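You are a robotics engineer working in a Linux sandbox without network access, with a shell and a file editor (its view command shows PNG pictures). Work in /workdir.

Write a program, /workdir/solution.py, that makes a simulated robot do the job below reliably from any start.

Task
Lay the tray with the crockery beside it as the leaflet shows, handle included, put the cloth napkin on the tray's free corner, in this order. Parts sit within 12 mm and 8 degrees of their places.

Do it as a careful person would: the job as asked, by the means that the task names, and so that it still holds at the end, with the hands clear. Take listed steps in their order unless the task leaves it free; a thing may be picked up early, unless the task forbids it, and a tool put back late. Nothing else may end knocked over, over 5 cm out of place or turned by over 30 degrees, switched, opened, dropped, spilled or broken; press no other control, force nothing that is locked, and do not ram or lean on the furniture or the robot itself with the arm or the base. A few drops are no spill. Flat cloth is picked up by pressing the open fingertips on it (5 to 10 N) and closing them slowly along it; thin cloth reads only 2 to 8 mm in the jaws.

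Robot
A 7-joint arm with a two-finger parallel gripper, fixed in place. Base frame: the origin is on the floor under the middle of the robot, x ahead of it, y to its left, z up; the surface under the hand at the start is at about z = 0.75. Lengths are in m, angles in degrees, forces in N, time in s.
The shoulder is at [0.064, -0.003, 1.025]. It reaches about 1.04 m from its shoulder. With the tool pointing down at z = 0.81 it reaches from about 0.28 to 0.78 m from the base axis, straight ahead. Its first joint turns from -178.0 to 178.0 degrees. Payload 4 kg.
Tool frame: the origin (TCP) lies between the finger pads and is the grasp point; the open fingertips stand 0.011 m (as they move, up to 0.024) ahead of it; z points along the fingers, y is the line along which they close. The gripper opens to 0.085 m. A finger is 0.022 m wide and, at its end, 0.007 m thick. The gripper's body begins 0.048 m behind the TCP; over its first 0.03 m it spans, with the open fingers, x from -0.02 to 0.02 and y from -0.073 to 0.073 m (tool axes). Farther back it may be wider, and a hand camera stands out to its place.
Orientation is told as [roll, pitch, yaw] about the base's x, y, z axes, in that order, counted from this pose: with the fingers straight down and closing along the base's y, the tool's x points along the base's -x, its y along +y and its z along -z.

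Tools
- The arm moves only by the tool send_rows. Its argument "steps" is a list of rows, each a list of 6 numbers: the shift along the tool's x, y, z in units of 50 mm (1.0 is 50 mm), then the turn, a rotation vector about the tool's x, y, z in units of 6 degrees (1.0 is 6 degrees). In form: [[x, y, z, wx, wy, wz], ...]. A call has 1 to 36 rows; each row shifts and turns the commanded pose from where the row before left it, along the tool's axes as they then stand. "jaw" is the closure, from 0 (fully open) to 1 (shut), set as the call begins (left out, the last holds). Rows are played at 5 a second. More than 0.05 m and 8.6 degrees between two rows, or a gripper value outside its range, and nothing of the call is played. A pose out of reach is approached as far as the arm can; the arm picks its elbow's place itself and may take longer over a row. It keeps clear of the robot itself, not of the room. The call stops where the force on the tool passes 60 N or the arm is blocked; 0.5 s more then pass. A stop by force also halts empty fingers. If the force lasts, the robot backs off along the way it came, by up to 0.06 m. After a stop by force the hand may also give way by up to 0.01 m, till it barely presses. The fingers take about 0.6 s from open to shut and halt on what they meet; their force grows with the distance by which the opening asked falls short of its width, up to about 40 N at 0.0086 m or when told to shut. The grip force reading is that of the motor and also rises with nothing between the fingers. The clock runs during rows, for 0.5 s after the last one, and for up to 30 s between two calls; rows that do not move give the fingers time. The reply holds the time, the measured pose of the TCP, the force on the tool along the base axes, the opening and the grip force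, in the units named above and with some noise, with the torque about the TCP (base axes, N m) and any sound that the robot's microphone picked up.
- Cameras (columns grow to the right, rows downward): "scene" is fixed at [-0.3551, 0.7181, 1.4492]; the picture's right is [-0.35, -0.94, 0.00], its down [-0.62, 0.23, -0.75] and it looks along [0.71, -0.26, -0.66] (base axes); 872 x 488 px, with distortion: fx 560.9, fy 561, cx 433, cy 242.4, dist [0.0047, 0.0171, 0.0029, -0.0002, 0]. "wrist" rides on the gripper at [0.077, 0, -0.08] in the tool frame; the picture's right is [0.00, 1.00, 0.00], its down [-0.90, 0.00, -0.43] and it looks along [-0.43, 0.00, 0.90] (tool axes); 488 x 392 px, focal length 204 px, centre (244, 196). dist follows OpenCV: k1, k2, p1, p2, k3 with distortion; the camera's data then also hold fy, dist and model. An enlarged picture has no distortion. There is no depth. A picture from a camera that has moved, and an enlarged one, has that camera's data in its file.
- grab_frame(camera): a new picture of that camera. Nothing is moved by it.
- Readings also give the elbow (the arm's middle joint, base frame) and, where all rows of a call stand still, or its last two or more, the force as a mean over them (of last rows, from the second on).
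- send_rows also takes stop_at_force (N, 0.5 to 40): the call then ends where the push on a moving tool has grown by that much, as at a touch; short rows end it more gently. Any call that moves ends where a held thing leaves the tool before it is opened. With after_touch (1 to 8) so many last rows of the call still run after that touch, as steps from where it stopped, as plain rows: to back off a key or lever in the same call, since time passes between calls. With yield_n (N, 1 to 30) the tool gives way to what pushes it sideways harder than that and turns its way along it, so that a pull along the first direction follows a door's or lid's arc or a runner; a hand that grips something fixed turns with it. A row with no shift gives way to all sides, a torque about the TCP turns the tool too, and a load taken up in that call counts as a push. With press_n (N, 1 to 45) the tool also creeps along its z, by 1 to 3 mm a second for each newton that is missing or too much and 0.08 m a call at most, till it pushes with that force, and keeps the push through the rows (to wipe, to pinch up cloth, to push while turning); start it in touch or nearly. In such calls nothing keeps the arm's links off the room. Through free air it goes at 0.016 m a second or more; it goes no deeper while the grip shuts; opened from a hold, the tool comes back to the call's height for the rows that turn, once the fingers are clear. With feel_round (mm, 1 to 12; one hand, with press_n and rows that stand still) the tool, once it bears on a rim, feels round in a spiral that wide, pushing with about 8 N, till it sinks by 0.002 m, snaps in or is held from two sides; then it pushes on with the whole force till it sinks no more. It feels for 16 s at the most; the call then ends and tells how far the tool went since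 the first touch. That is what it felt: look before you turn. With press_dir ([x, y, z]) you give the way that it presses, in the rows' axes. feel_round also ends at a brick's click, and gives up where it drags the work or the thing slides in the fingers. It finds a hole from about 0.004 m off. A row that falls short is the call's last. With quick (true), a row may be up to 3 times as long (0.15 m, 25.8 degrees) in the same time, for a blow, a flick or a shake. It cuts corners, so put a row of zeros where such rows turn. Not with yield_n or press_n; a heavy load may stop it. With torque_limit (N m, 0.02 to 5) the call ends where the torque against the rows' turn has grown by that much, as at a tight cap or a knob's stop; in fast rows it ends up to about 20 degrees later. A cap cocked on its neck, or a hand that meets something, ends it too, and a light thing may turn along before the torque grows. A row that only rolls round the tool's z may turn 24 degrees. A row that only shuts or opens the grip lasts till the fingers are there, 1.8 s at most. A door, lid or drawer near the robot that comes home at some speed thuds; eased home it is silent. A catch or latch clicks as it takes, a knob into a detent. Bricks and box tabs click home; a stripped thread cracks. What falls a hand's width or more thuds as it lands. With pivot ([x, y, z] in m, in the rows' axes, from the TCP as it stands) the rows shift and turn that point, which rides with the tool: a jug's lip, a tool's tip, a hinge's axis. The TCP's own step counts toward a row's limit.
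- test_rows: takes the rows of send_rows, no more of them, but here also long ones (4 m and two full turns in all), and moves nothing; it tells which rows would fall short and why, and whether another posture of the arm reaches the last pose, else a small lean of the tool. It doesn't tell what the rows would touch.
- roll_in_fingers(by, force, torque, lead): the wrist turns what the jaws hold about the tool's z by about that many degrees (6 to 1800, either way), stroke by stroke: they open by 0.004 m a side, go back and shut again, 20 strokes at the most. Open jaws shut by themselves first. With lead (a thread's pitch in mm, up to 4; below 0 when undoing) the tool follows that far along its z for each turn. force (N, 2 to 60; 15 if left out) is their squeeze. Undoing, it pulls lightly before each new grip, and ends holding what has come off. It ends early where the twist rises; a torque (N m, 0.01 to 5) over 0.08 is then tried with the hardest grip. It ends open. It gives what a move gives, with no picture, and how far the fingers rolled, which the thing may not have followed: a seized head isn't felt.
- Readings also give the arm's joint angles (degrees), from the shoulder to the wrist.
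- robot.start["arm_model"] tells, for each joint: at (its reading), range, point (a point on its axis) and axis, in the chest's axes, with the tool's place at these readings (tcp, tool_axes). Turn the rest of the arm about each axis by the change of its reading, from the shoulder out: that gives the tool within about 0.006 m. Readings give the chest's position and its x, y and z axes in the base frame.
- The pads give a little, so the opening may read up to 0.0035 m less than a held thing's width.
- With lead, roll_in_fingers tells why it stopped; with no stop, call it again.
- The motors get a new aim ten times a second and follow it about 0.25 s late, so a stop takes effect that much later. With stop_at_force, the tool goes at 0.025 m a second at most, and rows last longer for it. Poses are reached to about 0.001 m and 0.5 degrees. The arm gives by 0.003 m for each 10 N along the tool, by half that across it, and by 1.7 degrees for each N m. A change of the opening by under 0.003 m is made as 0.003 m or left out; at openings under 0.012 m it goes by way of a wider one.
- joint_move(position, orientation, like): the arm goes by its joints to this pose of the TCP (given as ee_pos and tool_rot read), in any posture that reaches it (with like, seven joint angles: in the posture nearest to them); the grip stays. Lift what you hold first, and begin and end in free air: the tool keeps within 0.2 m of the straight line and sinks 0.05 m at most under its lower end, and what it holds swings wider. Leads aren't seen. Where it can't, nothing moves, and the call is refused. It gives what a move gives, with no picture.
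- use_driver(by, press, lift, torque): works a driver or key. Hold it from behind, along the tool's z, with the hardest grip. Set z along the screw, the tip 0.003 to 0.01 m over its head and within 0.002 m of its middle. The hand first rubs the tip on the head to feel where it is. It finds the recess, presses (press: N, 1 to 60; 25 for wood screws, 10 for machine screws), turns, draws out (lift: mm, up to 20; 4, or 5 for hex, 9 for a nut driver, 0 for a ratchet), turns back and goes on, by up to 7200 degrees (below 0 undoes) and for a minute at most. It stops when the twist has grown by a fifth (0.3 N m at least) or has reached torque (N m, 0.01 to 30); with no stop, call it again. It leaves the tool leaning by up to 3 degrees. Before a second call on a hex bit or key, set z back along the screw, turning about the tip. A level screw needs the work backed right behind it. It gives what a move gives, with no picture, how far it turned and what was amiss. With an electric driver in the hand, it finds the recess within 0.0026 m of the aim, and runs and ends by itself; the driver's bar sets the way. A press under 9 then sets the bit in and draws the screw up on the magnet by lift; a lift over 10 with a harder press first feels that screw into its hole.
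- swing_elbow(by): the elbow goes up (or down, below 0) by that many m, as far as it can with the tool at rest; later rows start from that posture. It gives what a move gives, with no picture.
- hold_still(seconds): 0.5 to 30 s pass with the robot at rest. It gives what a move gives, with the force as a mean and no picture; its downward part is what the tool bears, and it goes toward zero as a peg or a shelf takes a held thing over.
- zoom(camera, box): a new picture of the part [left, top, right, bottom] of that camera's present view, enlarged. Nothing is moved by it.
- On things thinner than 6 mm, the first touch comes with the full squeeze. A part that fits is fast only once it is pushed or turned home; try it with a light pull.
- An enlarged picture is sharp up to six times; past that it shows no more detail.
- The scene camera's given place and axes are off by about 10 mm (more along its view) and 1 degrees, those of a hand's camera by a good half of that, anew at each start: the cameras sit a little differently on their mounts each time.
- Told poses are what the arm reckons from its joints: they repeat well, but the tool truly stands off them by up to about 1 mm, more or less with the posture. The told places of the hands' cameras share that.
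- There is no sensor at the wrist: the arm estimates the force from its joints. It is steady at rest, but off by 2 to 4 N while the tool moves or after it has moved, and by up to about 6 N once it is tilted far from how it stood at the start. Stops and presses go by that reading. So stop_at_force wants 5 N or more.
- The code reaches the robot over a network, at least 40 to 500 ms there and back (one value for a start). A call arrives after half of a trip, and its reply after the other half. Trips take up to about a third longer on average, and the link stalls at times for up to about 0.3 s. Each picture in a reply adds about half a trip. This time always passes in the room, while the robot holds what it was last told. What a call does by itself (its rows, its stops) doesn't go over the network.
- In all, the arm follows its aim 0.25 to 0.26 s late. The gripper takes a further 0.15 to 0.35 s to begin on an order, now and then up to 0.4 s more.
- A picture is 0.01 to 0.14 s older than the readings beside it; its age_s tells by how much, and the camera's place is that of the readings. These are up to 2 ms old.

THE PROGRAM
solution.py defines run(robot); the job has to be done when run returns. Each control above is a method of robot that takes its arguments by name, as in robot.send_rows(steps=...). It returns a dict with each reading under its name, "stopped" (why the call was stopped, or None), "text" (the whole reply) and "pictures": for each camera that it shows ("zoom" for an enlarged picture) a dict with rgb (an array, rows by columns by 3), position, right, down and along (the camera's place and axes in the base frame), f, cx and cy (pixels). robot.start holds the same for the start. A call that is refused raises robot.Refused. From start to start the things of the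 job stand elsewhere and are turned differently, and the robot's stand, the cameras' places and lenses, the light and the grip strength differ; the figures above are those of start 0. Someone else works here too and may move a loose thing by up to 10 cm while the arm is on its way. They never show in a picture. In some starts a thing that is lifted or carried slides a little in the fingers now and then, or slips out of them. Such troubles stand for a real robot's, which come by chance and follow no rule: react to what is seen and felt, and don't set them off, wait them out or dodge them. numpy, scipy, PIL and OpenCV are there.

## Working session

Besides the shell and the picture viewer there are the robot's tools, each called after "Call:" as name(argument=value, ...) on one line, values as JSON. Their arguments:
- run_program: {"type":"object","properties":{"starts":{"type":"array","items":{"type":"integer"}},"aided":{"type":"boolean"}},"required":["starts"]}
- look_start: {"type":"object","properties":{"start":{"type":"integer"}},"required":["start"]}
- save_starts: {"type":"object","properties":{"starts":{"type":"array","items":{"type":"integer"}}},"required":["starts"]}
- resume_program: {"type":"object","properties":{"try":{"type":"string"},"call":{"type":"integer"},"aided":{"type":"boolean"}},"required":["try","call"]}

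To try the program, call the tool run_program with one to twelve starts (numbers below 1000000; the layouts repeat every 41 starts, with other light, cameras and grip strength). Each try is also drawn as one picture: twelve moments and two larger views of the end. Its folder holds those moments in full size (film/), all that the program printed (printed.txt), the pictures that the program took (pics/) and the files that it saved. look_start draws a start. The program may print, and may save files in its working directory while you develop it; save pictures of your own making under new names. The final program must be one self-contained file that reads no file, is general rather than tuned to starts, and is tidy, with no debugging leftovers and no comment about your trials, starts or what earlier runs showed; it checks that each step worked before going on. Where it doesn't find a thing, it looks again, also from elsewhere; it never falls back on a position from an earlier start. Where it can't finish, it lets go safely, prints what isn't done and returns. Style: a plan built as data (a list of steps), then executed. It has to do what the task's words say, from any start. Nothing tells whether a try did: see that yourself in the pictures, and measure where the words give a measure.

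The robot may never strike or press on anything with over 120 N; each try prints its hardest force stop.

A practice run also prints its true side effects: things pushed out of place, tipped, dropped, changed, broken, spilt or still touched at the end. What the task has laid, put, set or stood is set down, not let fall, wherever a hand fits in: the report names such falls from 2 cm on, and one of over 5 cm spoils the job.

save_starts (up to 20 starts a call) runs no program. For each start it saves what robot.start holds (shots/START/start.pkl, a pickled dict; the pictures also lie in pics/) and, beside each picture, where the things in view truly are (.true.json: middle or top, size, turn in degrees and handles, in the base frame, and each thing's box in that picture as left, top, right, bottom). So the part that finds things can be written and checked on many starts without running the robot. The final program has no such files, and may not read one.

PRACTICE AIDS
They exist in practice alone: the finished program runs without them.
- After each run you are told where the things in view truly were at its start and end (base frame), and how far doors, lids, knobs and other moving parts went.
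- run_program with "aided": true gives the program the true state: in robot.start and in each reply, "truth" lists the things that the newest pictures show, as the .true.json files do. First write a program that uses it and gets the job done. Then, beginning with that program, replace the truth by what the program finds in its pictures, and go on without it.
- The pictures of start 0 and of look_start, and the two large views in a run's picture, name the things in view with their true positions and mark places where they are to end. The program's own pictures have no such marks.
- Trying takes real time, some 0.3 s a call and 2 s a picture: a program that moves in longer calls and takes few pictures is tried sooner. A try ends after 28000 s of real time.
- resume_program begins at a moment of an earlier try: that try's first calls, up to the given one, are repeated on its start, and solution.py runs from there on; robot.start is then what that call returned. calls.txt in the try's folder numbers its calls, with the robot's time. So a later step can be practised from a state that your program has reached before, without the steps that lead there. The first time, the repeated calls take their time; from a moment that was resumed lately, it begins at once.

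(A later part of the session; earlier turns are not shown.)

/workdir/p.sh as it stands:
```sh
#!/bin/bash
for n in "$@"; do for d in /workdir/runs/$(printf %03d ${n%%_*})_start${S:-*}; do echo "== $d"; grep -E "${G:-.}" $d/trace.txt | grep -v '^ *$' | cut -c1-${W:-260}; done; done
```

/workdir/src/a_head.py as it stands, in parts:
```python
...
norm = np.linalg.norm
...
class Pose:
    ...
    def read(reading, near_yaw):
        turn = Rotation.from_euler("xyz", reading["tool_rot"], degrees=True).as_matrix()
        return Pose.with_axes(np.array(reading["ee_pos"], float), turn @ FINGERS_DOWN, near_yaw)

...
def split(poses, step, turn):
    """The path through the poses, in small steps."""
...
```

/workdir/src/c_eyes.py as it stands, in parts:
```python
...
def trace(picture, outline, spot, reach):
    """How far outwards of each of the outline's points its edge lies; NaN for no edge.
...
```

```bash
cd /workdir && grep -H VERDICT runs/029_*/trace.txt | sed 's/.*start//;s/.trace.txt:VERDICT//'; S=1161 W=170 ./p.sh 29 | sed -n '/FIND saucer/,$p' | head -70
```

```text
1025 sau 0.2 cup 2.9/-1 cre 1.8/0 sug 2.0 nap 3.0 0.27
1030 sau 1.5 cup 1.0/-1 cre 1.8/0 sug 3.1 nap 4.0 0.26
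1035 sau 3.4 cup 3.0/-2 cre 1.8/0 sug 3.1 nap 4.1 0.27
1109 sau 4.4 cup 4.0/0 cre 3.8/0 sug 0.2 nap 3.0 0.27
1114 sau 2.5 cup 4.2/3 cre 2.8/-1 sug 1.0 nap 1.4 0.24
1119 sau 3.4 cup 5.0/-1 cre 1.6/1 sug 1.3 nap 2.2 0.27
1151 sau 3.8 cup 2.7/1 cre 1.8/-1 sug 1.1 nap 3.2 0.26
1156 sau 1.5 cup 2.0/-2 cre 0.9/-1 sug 2.2 nap 4.5 0.27
1193 sau 1.2 cup 1.4/-1 cre 1.8/-2 sug 2.2 nap 3.6 0.27
1198 sau 4.2 cup 5.1/-1 cre 2.3/-2 sug 1.8 nap 2.0 0.27
1203 sau 0.2 cup 1.3/0 cre 1.8/0 sug 1.6 nap 3.0 0.23
FIND saucer [0.6818, 0.3031, 0.75] -44.2 err 1.6 mm -0.0 deg off 323.2 mm 0.0 deg tray [0.4859, 0.4825, 0.75] -44.2 err 1.0 mm -0.2 deg
24 approach saucer t=46 n=10 [0.6826, 0.1976, 0.891] F [1.6, 1.7, 1.2] w 0.0199 g 0.1 q [-19, 64, -32, 62, -30, 64, 18]  
25 approach saucer t=48 n=5 [0.6812, 0.1962, 0.7957] F [0.7, 0.2, 1.9] w 0.0199 g 0.0 q [-19, 72, -31, 63, -29, 58, 24]  
STILL_THERE ('saucer', True)
27 pick saucer t=50 n=6 [0.6823, 0.2204, 0.7796] F [1.0, 0.5, 0.8] w 0.0199 g 0.0 q [-17, 74, -32, 63, -30, 55, 25]  
28 pick saucer t=52 n=4 [0.6818, 0.2207, 0.7806] F [0.7, 0.8, 1.6] w 0.0064 g 23.2 q [-17, 75, -32, 62, -30, 56, 25]  
PICK ('saucer', True, 'lean', [0.0, 56.0, 0.0], 'cost 0.0')
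29 carry saucer t=54 n=5 [0.6813, 0.2216, 0.841] F [0.9, 0.9, -1.9] w 0.0045 g 21.7 q [-17, 68, -32, 64, -30, 58, 20]  
     true saucer [0.683, 0.304, 0.762] -> [0.682, 0.299, 0.783] yaw 129.0 -> 133.0 tilt 31 @ carry saucer
30 carry saucer t=55 n=3 [0.658, 0.25, 0.8418] F [2.5, -0.3, -1.6] w 0.0045 g 21.9 q [-15, 67, -33, 66, -30, 57, 21]  
     true saucer [0.682, 0.299, 0.783] -> [0.655, 0.327, 0.783] yaw 133.0 -> 135.0 tilt 31 @ carry saucer
31 carry saucer t=57 n=3 [0.6338, 0.278, 0.8421] F [2.2, 0.6, -0.3] w 0.0045 g 21.9 q [-12, 66, -33, 69, -29, 56, 22]  
     true saucer [0.655, 0.327, 0.783] -> [0.632, 0.354, 0.783] yaw 135.0 -> 135.0 tilt 32 @ carry saucer
     true corner [0.52, 0.401, 0.754] -> [0.499, 0.426, 0.754] yaw -44.0 -> -43.0 tilt None @ carry saucer
     true tray [0.485, 0.483, 0.757] -> [0.462, 0.506, 0.757] yaw -44.0 -> -43.0 tilt 0 @ carry saucer
32 carry saucer t=58 n=3 [0.6087, 0.3061, 0.842] F [3.6, -1.0, -0.8] w 0.0045 g 21.4 q [-10, 65, -33, 70, -28, 57, 21]  
     true saucer [0.632, 0.354, 0.783] -> [0.605, 0.382, 0.783] yaw 135.0 -> 136.0 tilt 32 @ carry saucer
     true corner [0.499, 0.426, 0.754] -> [0.474, 0.452, 0.754] yaw -43.0 -> -42.0 tilt None @ carry saucer
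     true tray [0.462, 0.506, 0.757] -> [0.436, 0.532, 0.757] yaw -43.0 -> -42.0 tilt 0 @ carry saucer
33 carry saucer t=59 n=3 [0.5831, 0.3372, 0.8415] F [3.8, 0.5, -1.0] w 0.0045 g 21.6 q [-7, 65, -34, 72, -28, 55, 22]  
     true saucer [0.605, 0.382, 0.783] -> [0.578, 0.414, 0.783] yaw 136.0 -> 137.0 tilt 31 @ carry saucer
     true cup [0.281, 0.704, 0.784] -> [0.275, 0.71, 0.785] yaw 86.0 -> 82.0 tilt 2 @ carry saucer
     true corner [0.474, 0.452, 0.754] -> [0.446, 0.48, 0.754] yaw -42.0 -> -42.0 tilt None @ carry saucer
     true tray [0.436, 0.532, 0.757] -> [0.407, 0.56, 0.757] yaw -42.0 -> -42.0 tilt 0 @ carry saucer
34 carry saucer t=60 n=3 [0.5592, 0.3639, 0.8419] F [3.8, -1.5, 0.2] w 0.0045 g 21.0 q [-4, 65, -34, 71, -27, 56, 22]  
     true saucer [0.578, 0.414, 0.783] -> [0.552, 0.441, 0.784] yaw 137.0 -> 138.0 tilt 32 @ carry saucer
     true cup [0.275, 0.71, 0.785] -> [0.252, 0.735, 0.786] yaw 82.0 -> 83.0 tilt 6 @ carry saucer
     true corner [0.446, 0.48, 0.754] -> [0.419, 0.505, 0.754] yaw -42.0 -> -43.0 tilt None @ carry saucer
     true tray [0.407, 0.56, 0.757] -> [0.382, 0.586, 0.758] yaw -42.0 -> -43.0 tilt 0 @ carry saucer
35 carry saucer t=62 n=3 [0.5346, 0.3947, 0.8418] F [2.7, -0.8, -0.5] w 0.0048 g 21.4 q [-1, 65, -35, 72, -26, 55, 22]  
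     true saucer [0.552, 0.441, 0.784] -> [0.531, 0.473, 0.785] yaw 138.0 -> 135.0 tilt 33 @ carry saucer
     true cup [0.252, 0.735, 0.786] -> [0.231, 0.76, 0.786] yaw 83.0 -> 84.0 tilt 13 @ carry saucer
     true corner [0.419, 0.505, 0.754] -> [0.401, 0.534, 0.754] yaw -43.0 -> -42.0 tilt None @ carry saucer
     true tray [0.382, 0.586, 0.758] -> [0.363, 0.614, 0.758] yaw -43.0 -> -42.0 tilt 0 @ carry saucer
36 carry saucer t=63 n=3 [0.5099, 0.4223, 0.8418] F [3.0, 0.8, 0.1] w 0.0048 g 21.4 q [2, 66, -36, 71, -26, 56, 22]  
     true saucer [0.531, 0.473, 0.785] -> [0.503, 0.5, 0.785] yaw 135.0 -> 136.0 tilt 33 @ carry saucer
     true cup [0.231, 0.76, 0.786] -> [0.206, 0.788, 0.786] yaw 84.0 -> 83.0 tilt 13 @ carry saucer
     true corner [0.401, 0.534, 0.754] -> [0.373, 0.56, 0.754] yaw -42.0 -> -43.0 tilt None @ carry saucer
     true tray [0.363, 0.614, 0.758] -> [0.336, 0.641, 0.758] yaw -42.0 -> -43.0 tilt 0 @ carry saucer
37 carry saucer t=64 n=3 [0.4858, 0.4511, 0.8416] F [2.4, 0.1, -2.0] w 0.0053 g 21.3 q [5, 67, -37, 70, -26, 57, 22]  
     true saucer [0.503, 0.5, 0.785] -> [0.478, 0.529, 0.785] yaw 136.0 -> 137.0 tilt 33 @ carry saucer
     true cup [0.206, 0.788, 0.786] -> [0.189, 0.808, 0.786] yaw 83.0 -> 78.0 tilt 36 @ carry saucer
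     true corner [0.373, 0.56, 0.754] -> [0.349, 0.589, 0.754] yaw -43.0 -> -44.0 tilt None @ carry saucer
     true tray [0.336, 0.641, 0.758] -> [0.313, 0.67, 0.758] yaw -43.0 -> -44.0 tilt 0 @ carry saucer
38 set_down saucer t=67 n=12 [0.4872, 0.4499, 0.7869] F [3.8, -1.1, 3.4] w 0.0045 g 20.4 q [5, 73, -36, 69, -25, 55, 26]  
     true saucer [0.478, 0.529, 0.785] -> [0.474, 0.542, 0.767] yaw 137.0 -> 132.0 tilt 9 @ set_down saucer
     true cup [0.189, 0.808, 0.786] -> [0.174, 0.814, 0.786] yaw 78.0 -> 72.0 tilt 50 @ set_down saucer
     true corner [0.349, 0.589, 0.754] -> [0.34, 0.607, 0.764] yaw -44.0 -> -41.0 tilt None @ set_down saucer
     true tray [0.313, 0.67, 0.758] -> [0.301, 0.687, 0.764] yaw -44.0 -> -41.0 tilt 3 @ set_down saucer
39 let_go saucer t=71 n=4 [0.4862, 0.4507, 0.788] F [1.2, 1.1, -0.2] w 0.0199 g 0.0 q [5, 73, -36, 69, -25, 55, 26]  
     true saucer [0.474, 0.542, 0.767] -> [0.477, 0.54, 0.761] yaw 132.0 -> 131.0 tilt 0 @ let_go saucer
     true corner [0.34, 0.607, 0.764] -> [0.341, 0.608, 0.754] yaw -41.0 -> -41.0 tilt None @ let_go saucer
     true tray [0.301, 0.687, 0.764] -> [0.302, 0.688, 0.757] yaw -41.0 -> -41.0 tilt 0 @ let_go saucer
40 let_go saucer t=72 n=3 [0.498, 0.4303, 0.8026] F [0.3, 0.9, 0.5] w 0.0199 g 0.2 q [3, 71, -36, 68, -24, 58, 25]  
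CARRY ('saucer', True, 'turn 30', 'lift 0.062')
41 let_go saucer t=73 n=3 [0.498, 0.4302, 0.8906] F [2.0, 2.1, 0.1] w 0.0199 g 0.1 q [3, 63, -37, 69, -25, 63, 19]  
42 let_go saucer t=76 n=10 [0.401, 0.3906, 1.0396] F [0.2, 0.4, 1.3] w 0.0851 g 0.1 q [35, 25, -20, 77, 9, 70, -7]  
WATCH tra:276 lea:12 sau:37 cup:156 cre:1 sug:1 nap:2
44 let_go saucer t=78 n=4 [0.3388, 0.4545, 1.0396] F [2.5, -0.3, 0.3] w 0.0851 g 0.1 q [44, 27, -23, 74, 12, 72, -9]  
WATCH tra:276 lea:12 sau:37 cup:156 cre:1 sug:1 nap:2
46 let_go saucer t=81 n=6 [0.4656, 0.3281, 1.0399] F [0.9, 0.5, 1.6] w 0.0851 g 0.0 q [28, 25, -17, 77, 8, 70, -6]  
WATCH tra:276 lea:12 sau:37 cup:156 cre:1 sug:1 nap:2
48 let_go saucer t=82 n=1 [0.4652, 0.3285, 1.0399] F [1.0, 0.4, 1.5] w 0.0851 g 0.0 q [28, 25, -17, 77, 8, 70, -6]  
real 77 s
```

View /workdir/runs/029_start1161/film.png

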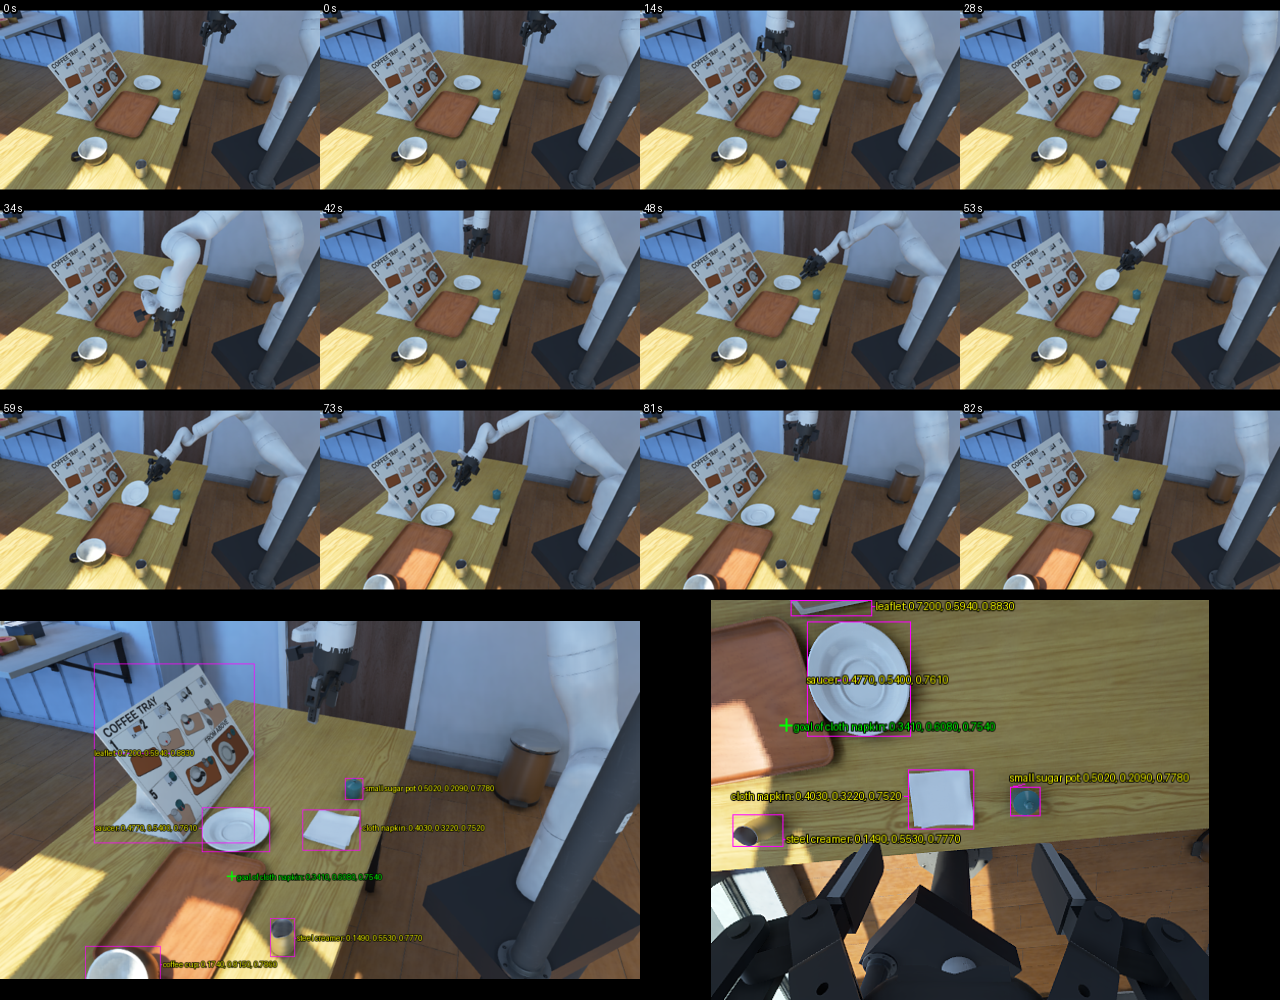

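```bash
cd /workdir && cat > t41.py <<'E'
import re,glob,numpy as np,sys
for d in sorted(glob.glob('/workdir/runs/0*')):
    if int(d.split('/')[-1][:3])<int(sys.argv[1]): continue
    try: T=open(d+'/trace.txt').read().split('\n')
    except: continue
    cur=None; out=[]; pk=None
    for l in T:
        m=re.match(r'(\d+) (\w+) ([a-z ]+?) t=(\d+) n=(\d+) \[(.*?)\].* w ([\d.]+) g ([\d.]+)',l)
        if m:
            cur=(m[2],m[3],np.array(eval(m[6])),float(m[7]),float(m[8]))
            if cur[:2]==('pick','saucer'): pk=cur
        m=re.match(r'\s+true saucer \[(.*?)\] -> \[(.*?)\].*tilt (\w+) @ carry saucer',l)
        if m:
            b=np.array(eval(m[2]))
            if pk is not None: out.append('| g%.0f w%.1f d%.0f:'%(pk[4],pk[3]*1000,1000*np.linalg.norm(np.array(eval(m[1]))-pk[2]))); pk=None; last=None
            s='%s°,d%.0f,z%.0f,w%.1f'%(m[3],1000*np.linalg.norm(b-cur[2]),1000*(b[2]-0.7615),cur[3]*1000)
            if last is None or abs(int(m[3])-last)>2: out.append(s); last=int(m[3])
    if out: print(d.split('/')[-1].replace('start',''),*out)
E
python3 t41.py 15 | cut -c1-170
```

```text
015_13 | g21 w6.5 d85: 15°,d86,z45,w4.0 | g21 w6.0 d85: 15°,d86,z45,w4.0
015_15 | g38 w6.1 d85: 14°,d85,z45,w4.2
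016_15 | g38 w6.1 d85: 14°,d85,z45,w4.2
017_1 | g39 w5.1 d84: 14°,d85,z44,w3.5
017_13 | g21 w6.5 d86: 14°,d87,z45,w4.0
017_3 | g39 w5.9 d86: 14°,d86,z44,w4.3
017_8 | g35 w5.6 d87: 14°,d87,z46,w3.6
020_14 | g37 w6.5 d84: 14°,d85,z45,w4.3
020_22 | g39 w5.4 d86: 14°,d86,z44,w3.7
020_28 | g32 w5.7 d85: 14°,d86,z45,w3.5
020_40 | g40 w5.6 d85: 14°,d87,z44,w3.9
020_8 | g35 w6.0 d84: 0°,d109,z-0,w0.0 | g34 w5.6 d86: 14°,d87,z46,w3.6
020_9 | g28 w6.0 d85: 14°,d87,z46,w3.9
022_11 | g20 w6.4 d87: 15°,d88,z44,w4.3
022_14 | g36 w6.5 d85: 20°,d87,z47,w3.6 | g37 w6.5 d85: 14°,d85,z45,w4.3
022_40 | g39 w5.6 d88: 14°,d88,z42,w3.9
022_5 | g36 w7.6 d85: 20°,d86,z49,w4.0
023_14 | g36 w6.5 d85: 14°,d86,z45,w4.3
023_22 | g40 w5.4 d85: 14°,d86,z46,w3.7
023_31 | g34 w6.3 d86: 14°,d87,z46,w4.6
023_40 | g40 w5.9 d86: 14°,d87,z44,w3.9
023_5 | g35 w6.1 d85: 14°,d86,z45,w4.3
023_8 | g35 w5.6 d85: 14°,d87,z45,w4.0
025_13 | g21 w6.5 d85: 18°,d92,z38,w4.3 | g21 w6.0 d86: 15°,d87,z45,w4.0
025_14 | g36 w6.5 d85: 14°,d85,z45,w4.3
025_8 | g35 w5.6 d85: 14°,d86,z46,w4.0
027_43 | g34 w6.5 d84: 14°,d85,z46,w4.2
027_47 | g21 w6.1 d85: 14°,d86,z47,w3.4
027_52 | g40 w5.3 d86: 13°,d88,z45,w3.5
027_58 | g21 w6.5 d86: 15°,d87,z46,w4.3
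029_1025 | g22 w6.5 d85: 14°,d87,z46,w4.4
029_1030 | g31 w6.5 d86: 14°,d87,z47,w4.3
029_1035 | g28 w6.4 d84: 14°,d85,z47,w4.4
029_1109 | g41 w5.9 d85: 14°,d86,z45,w3.8
029_1114 | g24 w6.7 d85: 14°,d86,z47,w4.5
029_1119 | g39 w6.0 d86: 14°,d88,z45,w4.4
029_1151 | g36 w6.5 d85: 14°,d85,z45,w4.4
029_1156 | g32 w5.5 d86: 14°,d86,z47,w4.0
029_1161 | g23 w6.4 d85: 31°,d97,z22,w4.5
029_1193 | g19 w5.6 d85: 14°,d87,z47,w3.6
029_1198 | g38 w5.7 d86: 14°,d87,z45,w3.6
029_1203 | g20 w6.7 d86: 14°,d87,z46,w4.3
```

```bash
cd /workdir && wc -l src/*.py && cat build.sh && cat src/a_head.py src/b_motion.py
```

```text
  177 src/a_head.py
  155 src/a_head0.py
   70 src/arm0.py
  330 src/b_motion.py
  286 src/b_motion0.py
  236 src/c_eyes.py
   16 src/c_truth.py
  199 src/d_eyes.py
  128 src/d_job0.py
   13 src/e1.py
  313 src/e_job.py
   41 src/x_drop.py
   49 src/x_nap.py
   18 src/x_slip.py
   93 src/z_dev.py
 2124 total
#!/bin/bash
# ./build.sh final | dev [extra python line]
cd /workdir
if [ "$1" = final ]; then cat src/a_head.py src/b_motion.py src/c_eyes.py src/d_eyes.py src/e_job.py > solution.py
else (cat src/a_head.py src/b_motion.py src/c_eyes.py src/d_eyes.py src/e_job.py src/z_dev.py; echo "$2") > solution.py; fi
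python3 -c "import solution"
"""Lay the coffee tray as its leaflet shows, then put the napkin on the free corner.

Lengths are in metres and angles in degrees. The tray's axes are x to the right and
y towards the leaflet, as the robot faces it.
"""
import itertools
from dataclasses import dataclass, field

import cv2
import numpy as np
from scipy.ndimage import map_coordinates
from scipy.optimize import least_squares
from scipy.spatial.transform import Rotation

# ------------------------------------------------------------------ the job as data

PLAN = [
    ("survey", "table"),
    ("locate", "sugar pot", "napkin", "creamer", "cup"),
    ("lay", "saucer"),
    ("lay", "cup"),
    ("lay", "creamer"),
    ("lay", "sugar pot"),
    ("check", "saucer", "cup", "creamer", "sugar pot"),
    ("lay", "napkin"),
    ("check", "saucer", "cup", "creamer", "sugar pot", "napkin"),
    ("withdraw", "hand"),
]

# The leaflet's view from above: x, y and the way that the handle or spout points.
LEAFLET = {
    "saucer": (-0.0575, 0.0, None),
    "cup": (-0.0575, 0.0, -20.0),
    "creamer": (0.056, 0.069, 180.0),
    "sugar pot": (0.110, 0.069, None),
}
FREE_CORNER = (0.083, -0.032, None)
# How far and how much turned a piece may measure: when just laid, and at the most.
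SNUG, PASSABLE = (0.0035, 3.5), (0.0075, 6.0)
NAPKIN_SLACK = 0.005
ATTEMPTS = 9

# Radius and height of each piece of crockery.
SIZES = {
    "saucer": (0.0775, 0.023),
    "cup": (0.052, 0.069),
    "creamer": (0.0215, 0.054),
    "sugar pot": (0.023, 0.056),
}
POTS = ("creamer", "sugar pot")
LOOSE = (*SIZES, "napkin")
TABLE = 0.75
TRAY_HALF, TRAY_CORNER, TRAY_RIM, TRAY_FLOOR = np.array([0.153, 0.111]), 0.032, 0.015, 0.004
WELL = 0.007                      # the saucer's well, over its foot
NAPKIN_HALF, NAPKIN_HEIGHT = 0.056, 0.011
LEAFLET_HALF, LEAFLET_HEIGHT, LEAFLET_LEAN = 0.21, 0.265, 27.0


class Unfinished(Exception):
    """A step that could not be done."""


# ------------------------------------------------------------------------ geometry

UP = np.array([0.0, 0.0, 1.0])
FINGERS_DOWN = np.diag([-1.0, 1.0, -1.0])
norm = np.linalg.norm


def heading(angle):
    angle = np.radians(angle)
    return np.stack([np.cos(angle), np.sin(angle), np.zeros_like(angle)], axis=-1)


def bearing(v):
    return np.degrees(np.arctan2(v[..., 1], v[..., 0]))


def spin(angle):
    c, s, _ = heading(angle)
    return np.array([[c, -s, 0.0], [s, c, 0.0], [0.0, 0.0, 1.0]])


def tilt(lean):
    """The turn that raises the side to which a level vector points, by its length in degrees."""
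    return cv2.Rodrigues(np.radians([lean[1], -lean[0], 0.0]))[0]


def wrap(angle, period=360.0):
    return (angle + period / 2) % period - period / 2


def apart(a, b):
    """The level distance between two points."""
    return norm((a - b)[..., :2], axis=-1)


def box_distance(points, half, corner=0.0):
    """The signed level distance from a rounded rectangle round the origin."""
    q = np.abs(points[..., :2]) - half + corner
    return norm(np.maximum(q, 0), axis=-1) + np.minimum(q.max(axis=-1), 0) - corner


@dataclass
class Spot:
    """Where a thing stands: the middle of its foot, its turn and a level vector for its lean."""
    p: np.ndarray
    yaw: float = 0.0
    lean: np.ndarray = field(default_factory=lambda: np.zeros(3))

    def __post_init__(self):
        self.axes = tilt(self.lean) @ spin(self.yaw)

    def at(self, points):
        return self.p + np.asarray(points) @ self.axes.T

    def local(self, points):
        return (points - self.p) @ self.axes


@dataclass
class Pose:
    """The tool's place, its yaw (not wrapped) and a level vector for its lean."""
    p: np.ndarray
    yaw: float
    lean: np.ndarray = field(default_factory=lambda: np.zeros(3))

    def __post_init__(self):
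        self.axes = tilt(self.lean) @ spin(self.yaw) @ FINGERS_DOWN
        self.ahead = self.axes[:, 2]

    @staticmethod
    def with_axes(p, axes, near_yaw):
        ahead = axes[:, 2]
        lean = heading(bearing(ahead)) * np.degrees(np.arctan2(norm(ahead[:2]), -ahead[2]))
        yaw = -bearing(Pose(p, 0.0, lean).axes.T @ axes[:, 0])
        return Pose(p, near_yaw + wrap(yaw - near_yaw), lean)

    @staticmethod
    def read(reading, near_yaw):
        turn = Rotation.from_euler("xyz", reading["tool_rot"], degrees=True).as_matrix()
        return Pose.with_axes(np.array(reading["ee_pos"], float), turn @ FINGERS_DOWN, near_yaw)

    def shifted(self, by):
        return Pose(self.p + by, self.yaw, self.lean)

    def raised_to(self, z):
        return self.shifted(UP * max(z - self.p[2], 0.0))

    def towards(self, other, t):
        return Pose(self.p + (other.p - self.p) * t, self.yaw + (other.yaw - self.yaw) * t,
                    self.lean + (other.lean - self.lean) * t)

    def carried(self, source, target, turn):
        """This pose, after the thing it holds went from source to target and turned."""
        return Pose(target + spin(turn) @ (self.p - source), self.yaw + turn,
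                    spin(turn) @ self.lean)

    def tipped(self, foot, lean):
        """This pose, after the thing it holds was tipped about its foot."""
        return Pose.with_axes(foot + tilt(lean) @ (self.p - foot), tilt(lean) @ self.axes, self.yaw)

    def put(self, spheres):
        """Spheres given in the tool's axes, in the base frame."""
        return np.c_[self.p + spheres[:, :3] @ self.axes.T, spheres[:, 3]]


def split(poses, step, turn):
    """The path through the poses, in small steps."""
    path = [poses[0]]
    for a, b in itertools.pairwise(poses):
        angle = abs(b.yaw - a.yaw) + norm(b.lean - a.lean)
        n = int(np.ceil(max(norm(b.p - a.p) / step, angle / turn, 1)))
        path += [a.towards(b, (k + 1) / n) for k in range(n)]
    return path


# ------------------------------------------------------------------------- the arm

FULL_OPEN = 0.085
UPPER_ARM, FOREARM, HAND = 0.421, 0.314, 0.3095
CAMERA_IN_TOOL = np.array([0.077, 0.0, -0.08])
TRAVEL_HEIGHT = TABLE + 0.14


def fingertip(opening):
    """How far the fingertips stand ahead of the TCP; they swing forward as they shut."""
    return np.sqrt(0.0571 ** 2 - (opening / 2 - 0.0049) ** 2) - 0.032


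def hand_spheres(opening):
    """Spheres (x, y, z, radius in the tool's axes) that fill fingers, camera and wrist."""
    tip, half, part = fingertip(opening), opening / 2, opening / FULL_OPEN
    finger = [(half + 0.0035 + back / 14, tip - back, 0.0036 + back / 14)
              for back in (0.003, 0.011, 0.02, 0.03)]
    joint = np.array([half + 0.024, tip - 0.05, 0.008])
    knuckle = np.array([0.055 + 0.009 * part, -0.064 - 0.024 * part, 0.009])
    finger += [(half + 0.012, tip - 0.042, 0.008), (half + 0.008, tip - 0.056, 0.009)]
    finger += [joint + (knuckle - joint) * t for t in np.linspace(0, 1, 5)]
    spheres = [(x, side * y, z, r) for y, z, r in finger for side in (-1, 1)
               for x in (-0.0075, 0.0075)]
    spheres += [(0, 0, -0.08, 0.033), (0, 0, -0.11, 0.04), (0.082, 0, -0.09, 0.024)]
    spheres += [(0.058, y, -0.155, 0.024) for y in (-0.028, 0, 0.028)]
    spheres += [(0, 0, -back, 0.046) for back in (0.15, 0.19, 0.23, 0.27, 0.31)]
    return np.array(spheres)


def jaw_spheres(opening):
    """Spheres that fill the gap between the fingertips."""
    return np.array([(x, y, fingertip(opening) - 0.004, 0.004) for x in (-0.007, 0.007)
                     for y in np.linspace(-0.5, 0.5, 7) * opening])


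class Arm:
    """Moves the tool, and tells how well the joints would bear a pose."""

    def __init__(self, robot):
        self.robot = robot
        self.reading = start = robot.start
        self.shoulder = np.array(start["chest position"]) + start["arm_model"]["point"][1]
        outwards = bearing(np.array(start["ee_pos"]) - self.shoulder)
        self.pose = Pose.read(start, start["joint angles"][6] - 180 + outwards)

    @property
    def width(self):
        return self.reading["gripper_width"]

    def is_at(self, pose):
        return norm(self.pose.p - pose.p) < 0.006 and norm(self.pose.axes - pose.axes) < 0.08

    def twist(self, pose):
        """The last joint's angle, roughly: 0 with the camera on the far side."""
        return pose.yaw + 180 - bearing(pose.p - self.shoulder)

    def untwisted(self, pose):
        """The same pose, with the yaw that the last joint can give."""
        twist = self.twist(pose)
        return Pose(pose.p, pose.yaw - twist + wrap(twist), pose.lean)

    def strain(self, pose):
        """0 for an easy pose, more near a joint's end, infinite beyond it."""
        wrist = pose.p - HAND * pose.ahead - self.shoulder
        reach, twist = norm(wrist), abs(self.twist(pose))
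        if not 0.27 < reach < 0.729 or twist > 168:
            return np.inf
        dip = np.arccos((reach ** 2 + FOREARM ** 2 - UPPER_ARM ** 2) / (2 * reach * FOREARM))
        slope = np.arcsin(wrist[2] / reach) - dip
        forearm = heading(bearing(wrist)) * np.cos(slope) + UP * np.sin(slope)
        bend = np.degrees(np.arccos(np.clip(forearm @ pose.ahead, -1, 1)))
        if bend > 114:
            return np.inf
        excess = [(reach - 0.69) / 0.025, (0.38 - reach) / 0.06, (twist - 110) / 50,
                  (bend - 100) / 10]
        return float(np.sum(np.maximum(excess, 0) ** 2))

    @staticmethod
    def rows(path):
        rows = []
        for a, b in itertools.pairwise(path):
            turn = Rotation.from_matrix(a.axes.T @ b.axes).as_rotvec(degrees=True)
            rows.append(np.r_[a.axes.T @ (b.p - a.p) / 0.05, turn / 6].tolist())
        return rows

    def can_follow(self, poses):
        rows = self.rows(split([self.pose, *poses], 0.3, 45))
        return len(rows) > 36 or "would fall short" not in self.robot.test_rows(steps=rows)

    def send(self, rows, yaw, opening=None, **options):
        if opening is not None:
            options["jaw"] = float(np.clip(1 - opening / FULL_OPEN, 0, 1))
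        self.reading = self.robot.send_rows(steps=rows, **options)
        self.pose = Pose.read(self.reading, yaw)
        return not self.reading["stopped"]

    def go(self, *poses, step=0.04, turn=8.0, **options):
        """Go through the poses; False if the move was stopped on the way."""
        path = split([self.pose, *poses], step, turn)
        for k in range(0, len(path) - 1, 36):
            part = path[k:k + 37]
            before = self.reading["joint angles"][6] - self.pose.yaw
            arrived = self.send(self.rows(part), part[-1].yaw, **options)
            if not arrived:
                self.pose = Pose.read(self.reading, self.reading["joint angles"][6] - before)
                return False
        return True

    def swing(self, pose):
        """Go to a high pose by the joints, and arrive with the elbow up."""
        turn = Rotation.from_matrix(pose.axes @ FINGERS_DOWN).as_euler("xyz", degrees=True)
        like = [bearing(pose.p - self.shoulder), 30, 0, 70, 0, 70, self.twist(pose)]
        try:
            self.reading = self.robot.joint_move(
                position=pose.p.tolist(), orientation=turn.tolist(), like=np.array(like).tolist())
        except self.robot.Refused:
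            return self.go(pose)
        self.pose = Pose.read(self.reading, pose.yaw)
        return not self.reading["stopped"]

    def stay(self, rows=3, **options):
        """Stand still while the fingers move or the tool presses."""
        return self.send([[0.0] * 6] * rows, self.pose.yaw, **options)


def pose_to_view(arm, point, height, twist=0):
    """An easy pose with the hand's camera at that height over the point, or nearly over it."""
    way = bearing(point - arm.shoulder)
    options = []
    for short, lean in itertools.product((0, 0.03, 0.06, 0.1, 0.15), (8, 14, 20, 26, 32)):
        camera = point + UP * height - heading(way) * short
        pose = Pose(camera, way - 180 + twist, heading(way) * lean)
        pose = pose.shifted(-pose.axes @ CAMERA_IN_TOOL)
        options.append((arm.strain(pose) + (lean / 15) ** 2 + short / 0.005, pose))
    return min(options, key=lambda option: option[0])[1]


# ----------------------------------------------------------------------- clearance

def clearance(spheres, things):
    """The least gap between the spheres and the things."""
    points, gaps = spheres[:, :3], [np.full(len(spheres), 1.0)]

    def prism(level, top):
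        return np.hypot(np.maximum(level, 0), np.maximum(top, 0)) \
            + np.minimum(np.maximum(level, top), 0)

    for name, spot in things.items():
        q = spot.local(points)
        x, y, z = q.T
        if name in SIZES:
            radius, height = SIZES[name]
            gaps.append(prism(np.hypot(x, y) - radius, z - height))
        if name == "cup":
            gaps.append(prism(np.hypot(x - 0.066, y) - 0.016, z - 0.065))
        elif name == "tray":
            rim = np.abs(box_distance(q, TRAY_HALF, TRAY_CORNER) + 0.004) - 0.004
            gaps.append(prism(rim, z - TRAY_RIM))
        elif name == "napkin":
            gaps.append(prism(box_distance(q, NAPKIN_HALF), z - NAPKIN_HEIGHT))
        elif name == "leaflet":
            cos, sin, _ = heading(LEAFLET_LEAN)
            gaps.append(np.max([z * sin - y * cos, np.abs(x) - LEAFLET_HALF,
                                z - LEAFLET_HEIGHT, y - 0.2], axis=0))
    return float(np.min(np.min(gaps, axis=0) - spheres[:, 3]))


def find_route(arm, start, end, spheres, things, margin=0.012):
    """The shortest clear way for the spheres from start to end, as poses, or None."""
    margin = min(margin, *(clearance(pose.put(spheres), things) - 0.002 for pose in (start, end)))
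    middle = (start.p + end.p) / 2
    offsets = np.arange(-0.3, 0.301, 0.05)
    vias = [middle + (x, y, 0) for x in offsets for y in offsets]
    vias.sort(key=lambda via: norm(via - start.p) + norm(via - end.p))
    for via in vias:
        there, rest = norm(via - start.p), norm(via - end.p)
        bend = start.towards(end, (there + 1e-6) / (there + rest + 2e-6))
        route = [bend.shifted((via - bend.p) * (1, 1, 0)), end]
        path = split([start, *route], 0.015, 10)[1:]
        if clearance(np.vstack([pose.put(spheres) for pose in path]), things) >= margin \
                and all(np.isfinite(arm.strain(pose)) for pose in path):
            return route
    return None


# -------------------------------------------------------------------------- grasps

@dataclass
class Grasp:
    pose: Pose
    opening: float        # of the fingers, going in and letting go
    standoff: float       # how far back along the fingers the way in begins
    cost: float = 0.0
    sag: float = 0.0      # how far the lifted thing hangs below its place in the hand

    def entry(self, pose):
        return pose.shifted(-self.standoff * pose.ahead)


def with_tips_at(tips, yaw, lean, opening):
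    pose = Pose(tips, yaw, lean)
    return pose.shifted(-fingertip(opening) * pose.ahead)


def saucer_grasps(spot):
    """A leaning pinch on the rim, with one finger slid under it."""
    opening, depth, rim_slope = 0.02, 0.018, 21
    for way, lean, side in itertools.product(range(0, 360, 15), (56, 50, 44), (-90, 90)):
        cos, sin, _ = heading(lean)
        height = (opening / 2 + 0.007) * sin + 0.0015
        tips = spot.p - heading(way) * (0.0765 - depth * sin) + UP * height
        pose = with_tips_at(tips, way + side, heading(way) * lean, opening)
        sag = 0.108 * np.sin(np.radians(90 - lean - rim_slope))
        yield Grasp(pose, opening, 0.03, (56 - lean) / 6, sag)


def cup_grasps(spot):
    """A pinch on the wall from above, away from the handle."""
    for off, lean, side in itertools.product(range(-135, 136, 15), (0, -10, 10, -18, 18, -26, 26),
                                             (-90, 90)):
        way = spot.yaw + off
        rim = Pose(spot.p - heading(way) * 0.0485 + UP * SIZES["cup"][1], way + side,
                   heading(way) * 8 + heading(way + 90) * lean)
        yield Grasp(rim.shifted(-0.002 * rim.ahead), 0.032, 0.045,
                    (lean / 18) ** 2 + (off / 200) ** 2)


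def body_grasps(spot):
    """A grasp round the body of a small pot, which leans best about the closing line."""
    for way, lean, cant in itertools.product(range(0, 360, 15), (0, -10, 10, -18, 18, -26, 26),
                                             (0, -8, 8)):
        tips = spot.p + UP * (0.015 + 0.011 * np.sin(np.radians(abs(lean))))
        pose = Pose(tips + UP * 0.01, way, heading(way) * lean + heading(way + 90) * cant)
        pose = pose.shifted((0.01 - fingertip(0.045)) * pose.ahead)
        yield Grasp(pose, 0.064, 0.06, (lean / 18) ** 2 + (cant / 7) ** 2)


def napkin_grasps(spot, openings=(0.075, 0.045)):
    """Fingertips on the cloth, best wide apart: then the flaps left hanging cannot tuck under."""
    ring = heading(np.arange(0, 360, 45))
    places = [np.zeros(3), *ring * 0.018, *ring * 0.032]
    for opening, way, place in itertools.product(openings, range(0, 360, 30), places):
        pose = with_tips_at(spot.at(place + UP * 0.002), spot.yaw + way, np.zeros(3), opening)
        cost = 6 * (way % 180 != 0) + 4 * (way % 90 != 0) + 12 * (opening < 0.07)
        yield Grasp(pose, opening, 0.03, cost + 900 * norm(place), 0.055)


GRASPS = {"saucer": saucer_grasps, "cup": cup_grasps, "creamer": body_grasps,
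          "sugar pot": body_grasps, "napkin": napkin_grasps}
# The opening that is asked to hold each thing, and the least and the most that the jaws then read.
# Jaws that lose a pot stay too wide to catch it by its knob or rim.
GRIPS = {"saucer": (0.0, 0.002, 0.014), "cup": (0.0, 0.002, 0.014), "napkin": (0.0, 0.0018, 0.02),
         "creamer": (0.03, 0.035, 0.049), "sugar pot": (0.034, 0.038, 0.052)}


def held_spheres(name, spot, grasp):
    """The outline of a held thing, as small spheres in the tool's axes."""
    ring = heading(np.arange(0, 360, 15.0))
    radius, height = SIZES.get(name, (0.04, 0.02))
    foot = ring * min(radius, 0.04) - UP * grasp.sag
    points = np.vstack([foot, ring * radius + UP * (height / 2 - grasp.sag / 2),
                        ring * radius + UP * height])
    if name == "cup":
        points = np.vstack([points, [(0.081, y, z) for y in (-0.01, 0.01) for z in (0.03, 0.06)]])
    points = (spot.at(points) - grasp.pose.p) @ grasp.pose.axes
    return np.c_[points, np.zeros(len(points))]


@dataclass
class Move:
    """One pick and place."""
    grasp: Grasp
    route: list           # the poses through the air
    place: Pose           # the pose that sets the thing down
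    load: np.ndarray      # the held thing, as spheres in the tool's axes


def plan_move(arm, name, grasps, target, turns, things):
    """The easiest way to bring a thing to the target; turns lists (turn, cost) to choose from."""
    spot = things[name]
    others = {other: place for other, place in things.items() if other != name}

    def cost(grasp, pose, foot):
        entry = grasp.entry(pose)
        strain = max(arm.strain(pose), arm.strain(entry.raised_to(TRAVEL_HEIGHT)))
        if np.isinf(strain):
            return strain
        spheres = np.vstack([hand_spheres(grasp.opening), jaw_spheres(grasp.opening)])
        spheres = np.vstack([pose.put(spheres), entry.put(spheres)])
        gap = clearance(spheres, others)
        if gap <= 0 or np.min(spheres[:, 2] - spheres[:, 3]) < foot[2] - 0.002:
            return np.inf
        return strain + (max(0.015 - gap, 0) / 0.007) ** 2 + 3000 * max(0.003 - gap, 0)

    def upright(grasp):
        return grasp.pose.tipped(spot.p, -spot.lean)

    options = []
    for grasp in grasps:
        grasp.pose = arm.untwisted(grasp.pose.tipped(spot.p, spot.lean))
        grasp.cost += cost(grasp, grasp.pose, spot.p)
        if np.isfinite(grasp.cost):
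            options += [(grasp.cost + extra, grasp, turn) for turn, extra in turns]
    options.sort(key=lambda option: option[0])

    ranked = []
    for so_far, grasp, turn in options:
        if len(ranked) == 25 and so_far >= ranked[-1][0]:
            break
        place = upright(grasp).carried(spot.p, target, turn)
        total = so_far + cost(grasp, place, target)
        if np.isfinite(total):
            ranked = sorted([*ranked, (total, grasp, place)], key=lambda entry: entry[0])[:25]

    low = {"saucer": 0.038, "cup": 0.046, "napkin": 0.028}.get(name, 0.026)
    for height in (low, 0.1):
        for _, grasp, place in ranked[::1 if height == low else 3]:
            top = max(TABLE + height, spot.p[2] + 0.015, target[2] + 0.012) + grasp.sag
            lifted = upright(grasp).shifted(UP * (top - spot.p[2]))
            over = place.shifted(UP * (top - target[2]))
            load = held_spheres(name, spot, grasp)
            spheres = np.vstack([hand_spheres(GRIPS[name][2]), load])
            route = find_route(arm, lifted, over, spheres, others, 0.008)
            hover = grasp.entry(grasp.pose).raised_to(TRAVEL_HEIGHT)
            if route and arm.can_follow([hover, grasp.pose, lifted, *route, place]):
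                return Move(grasp, [lifted, *route], place, load)
    raise Unfinished(f"no clear way to move the {name}")
```

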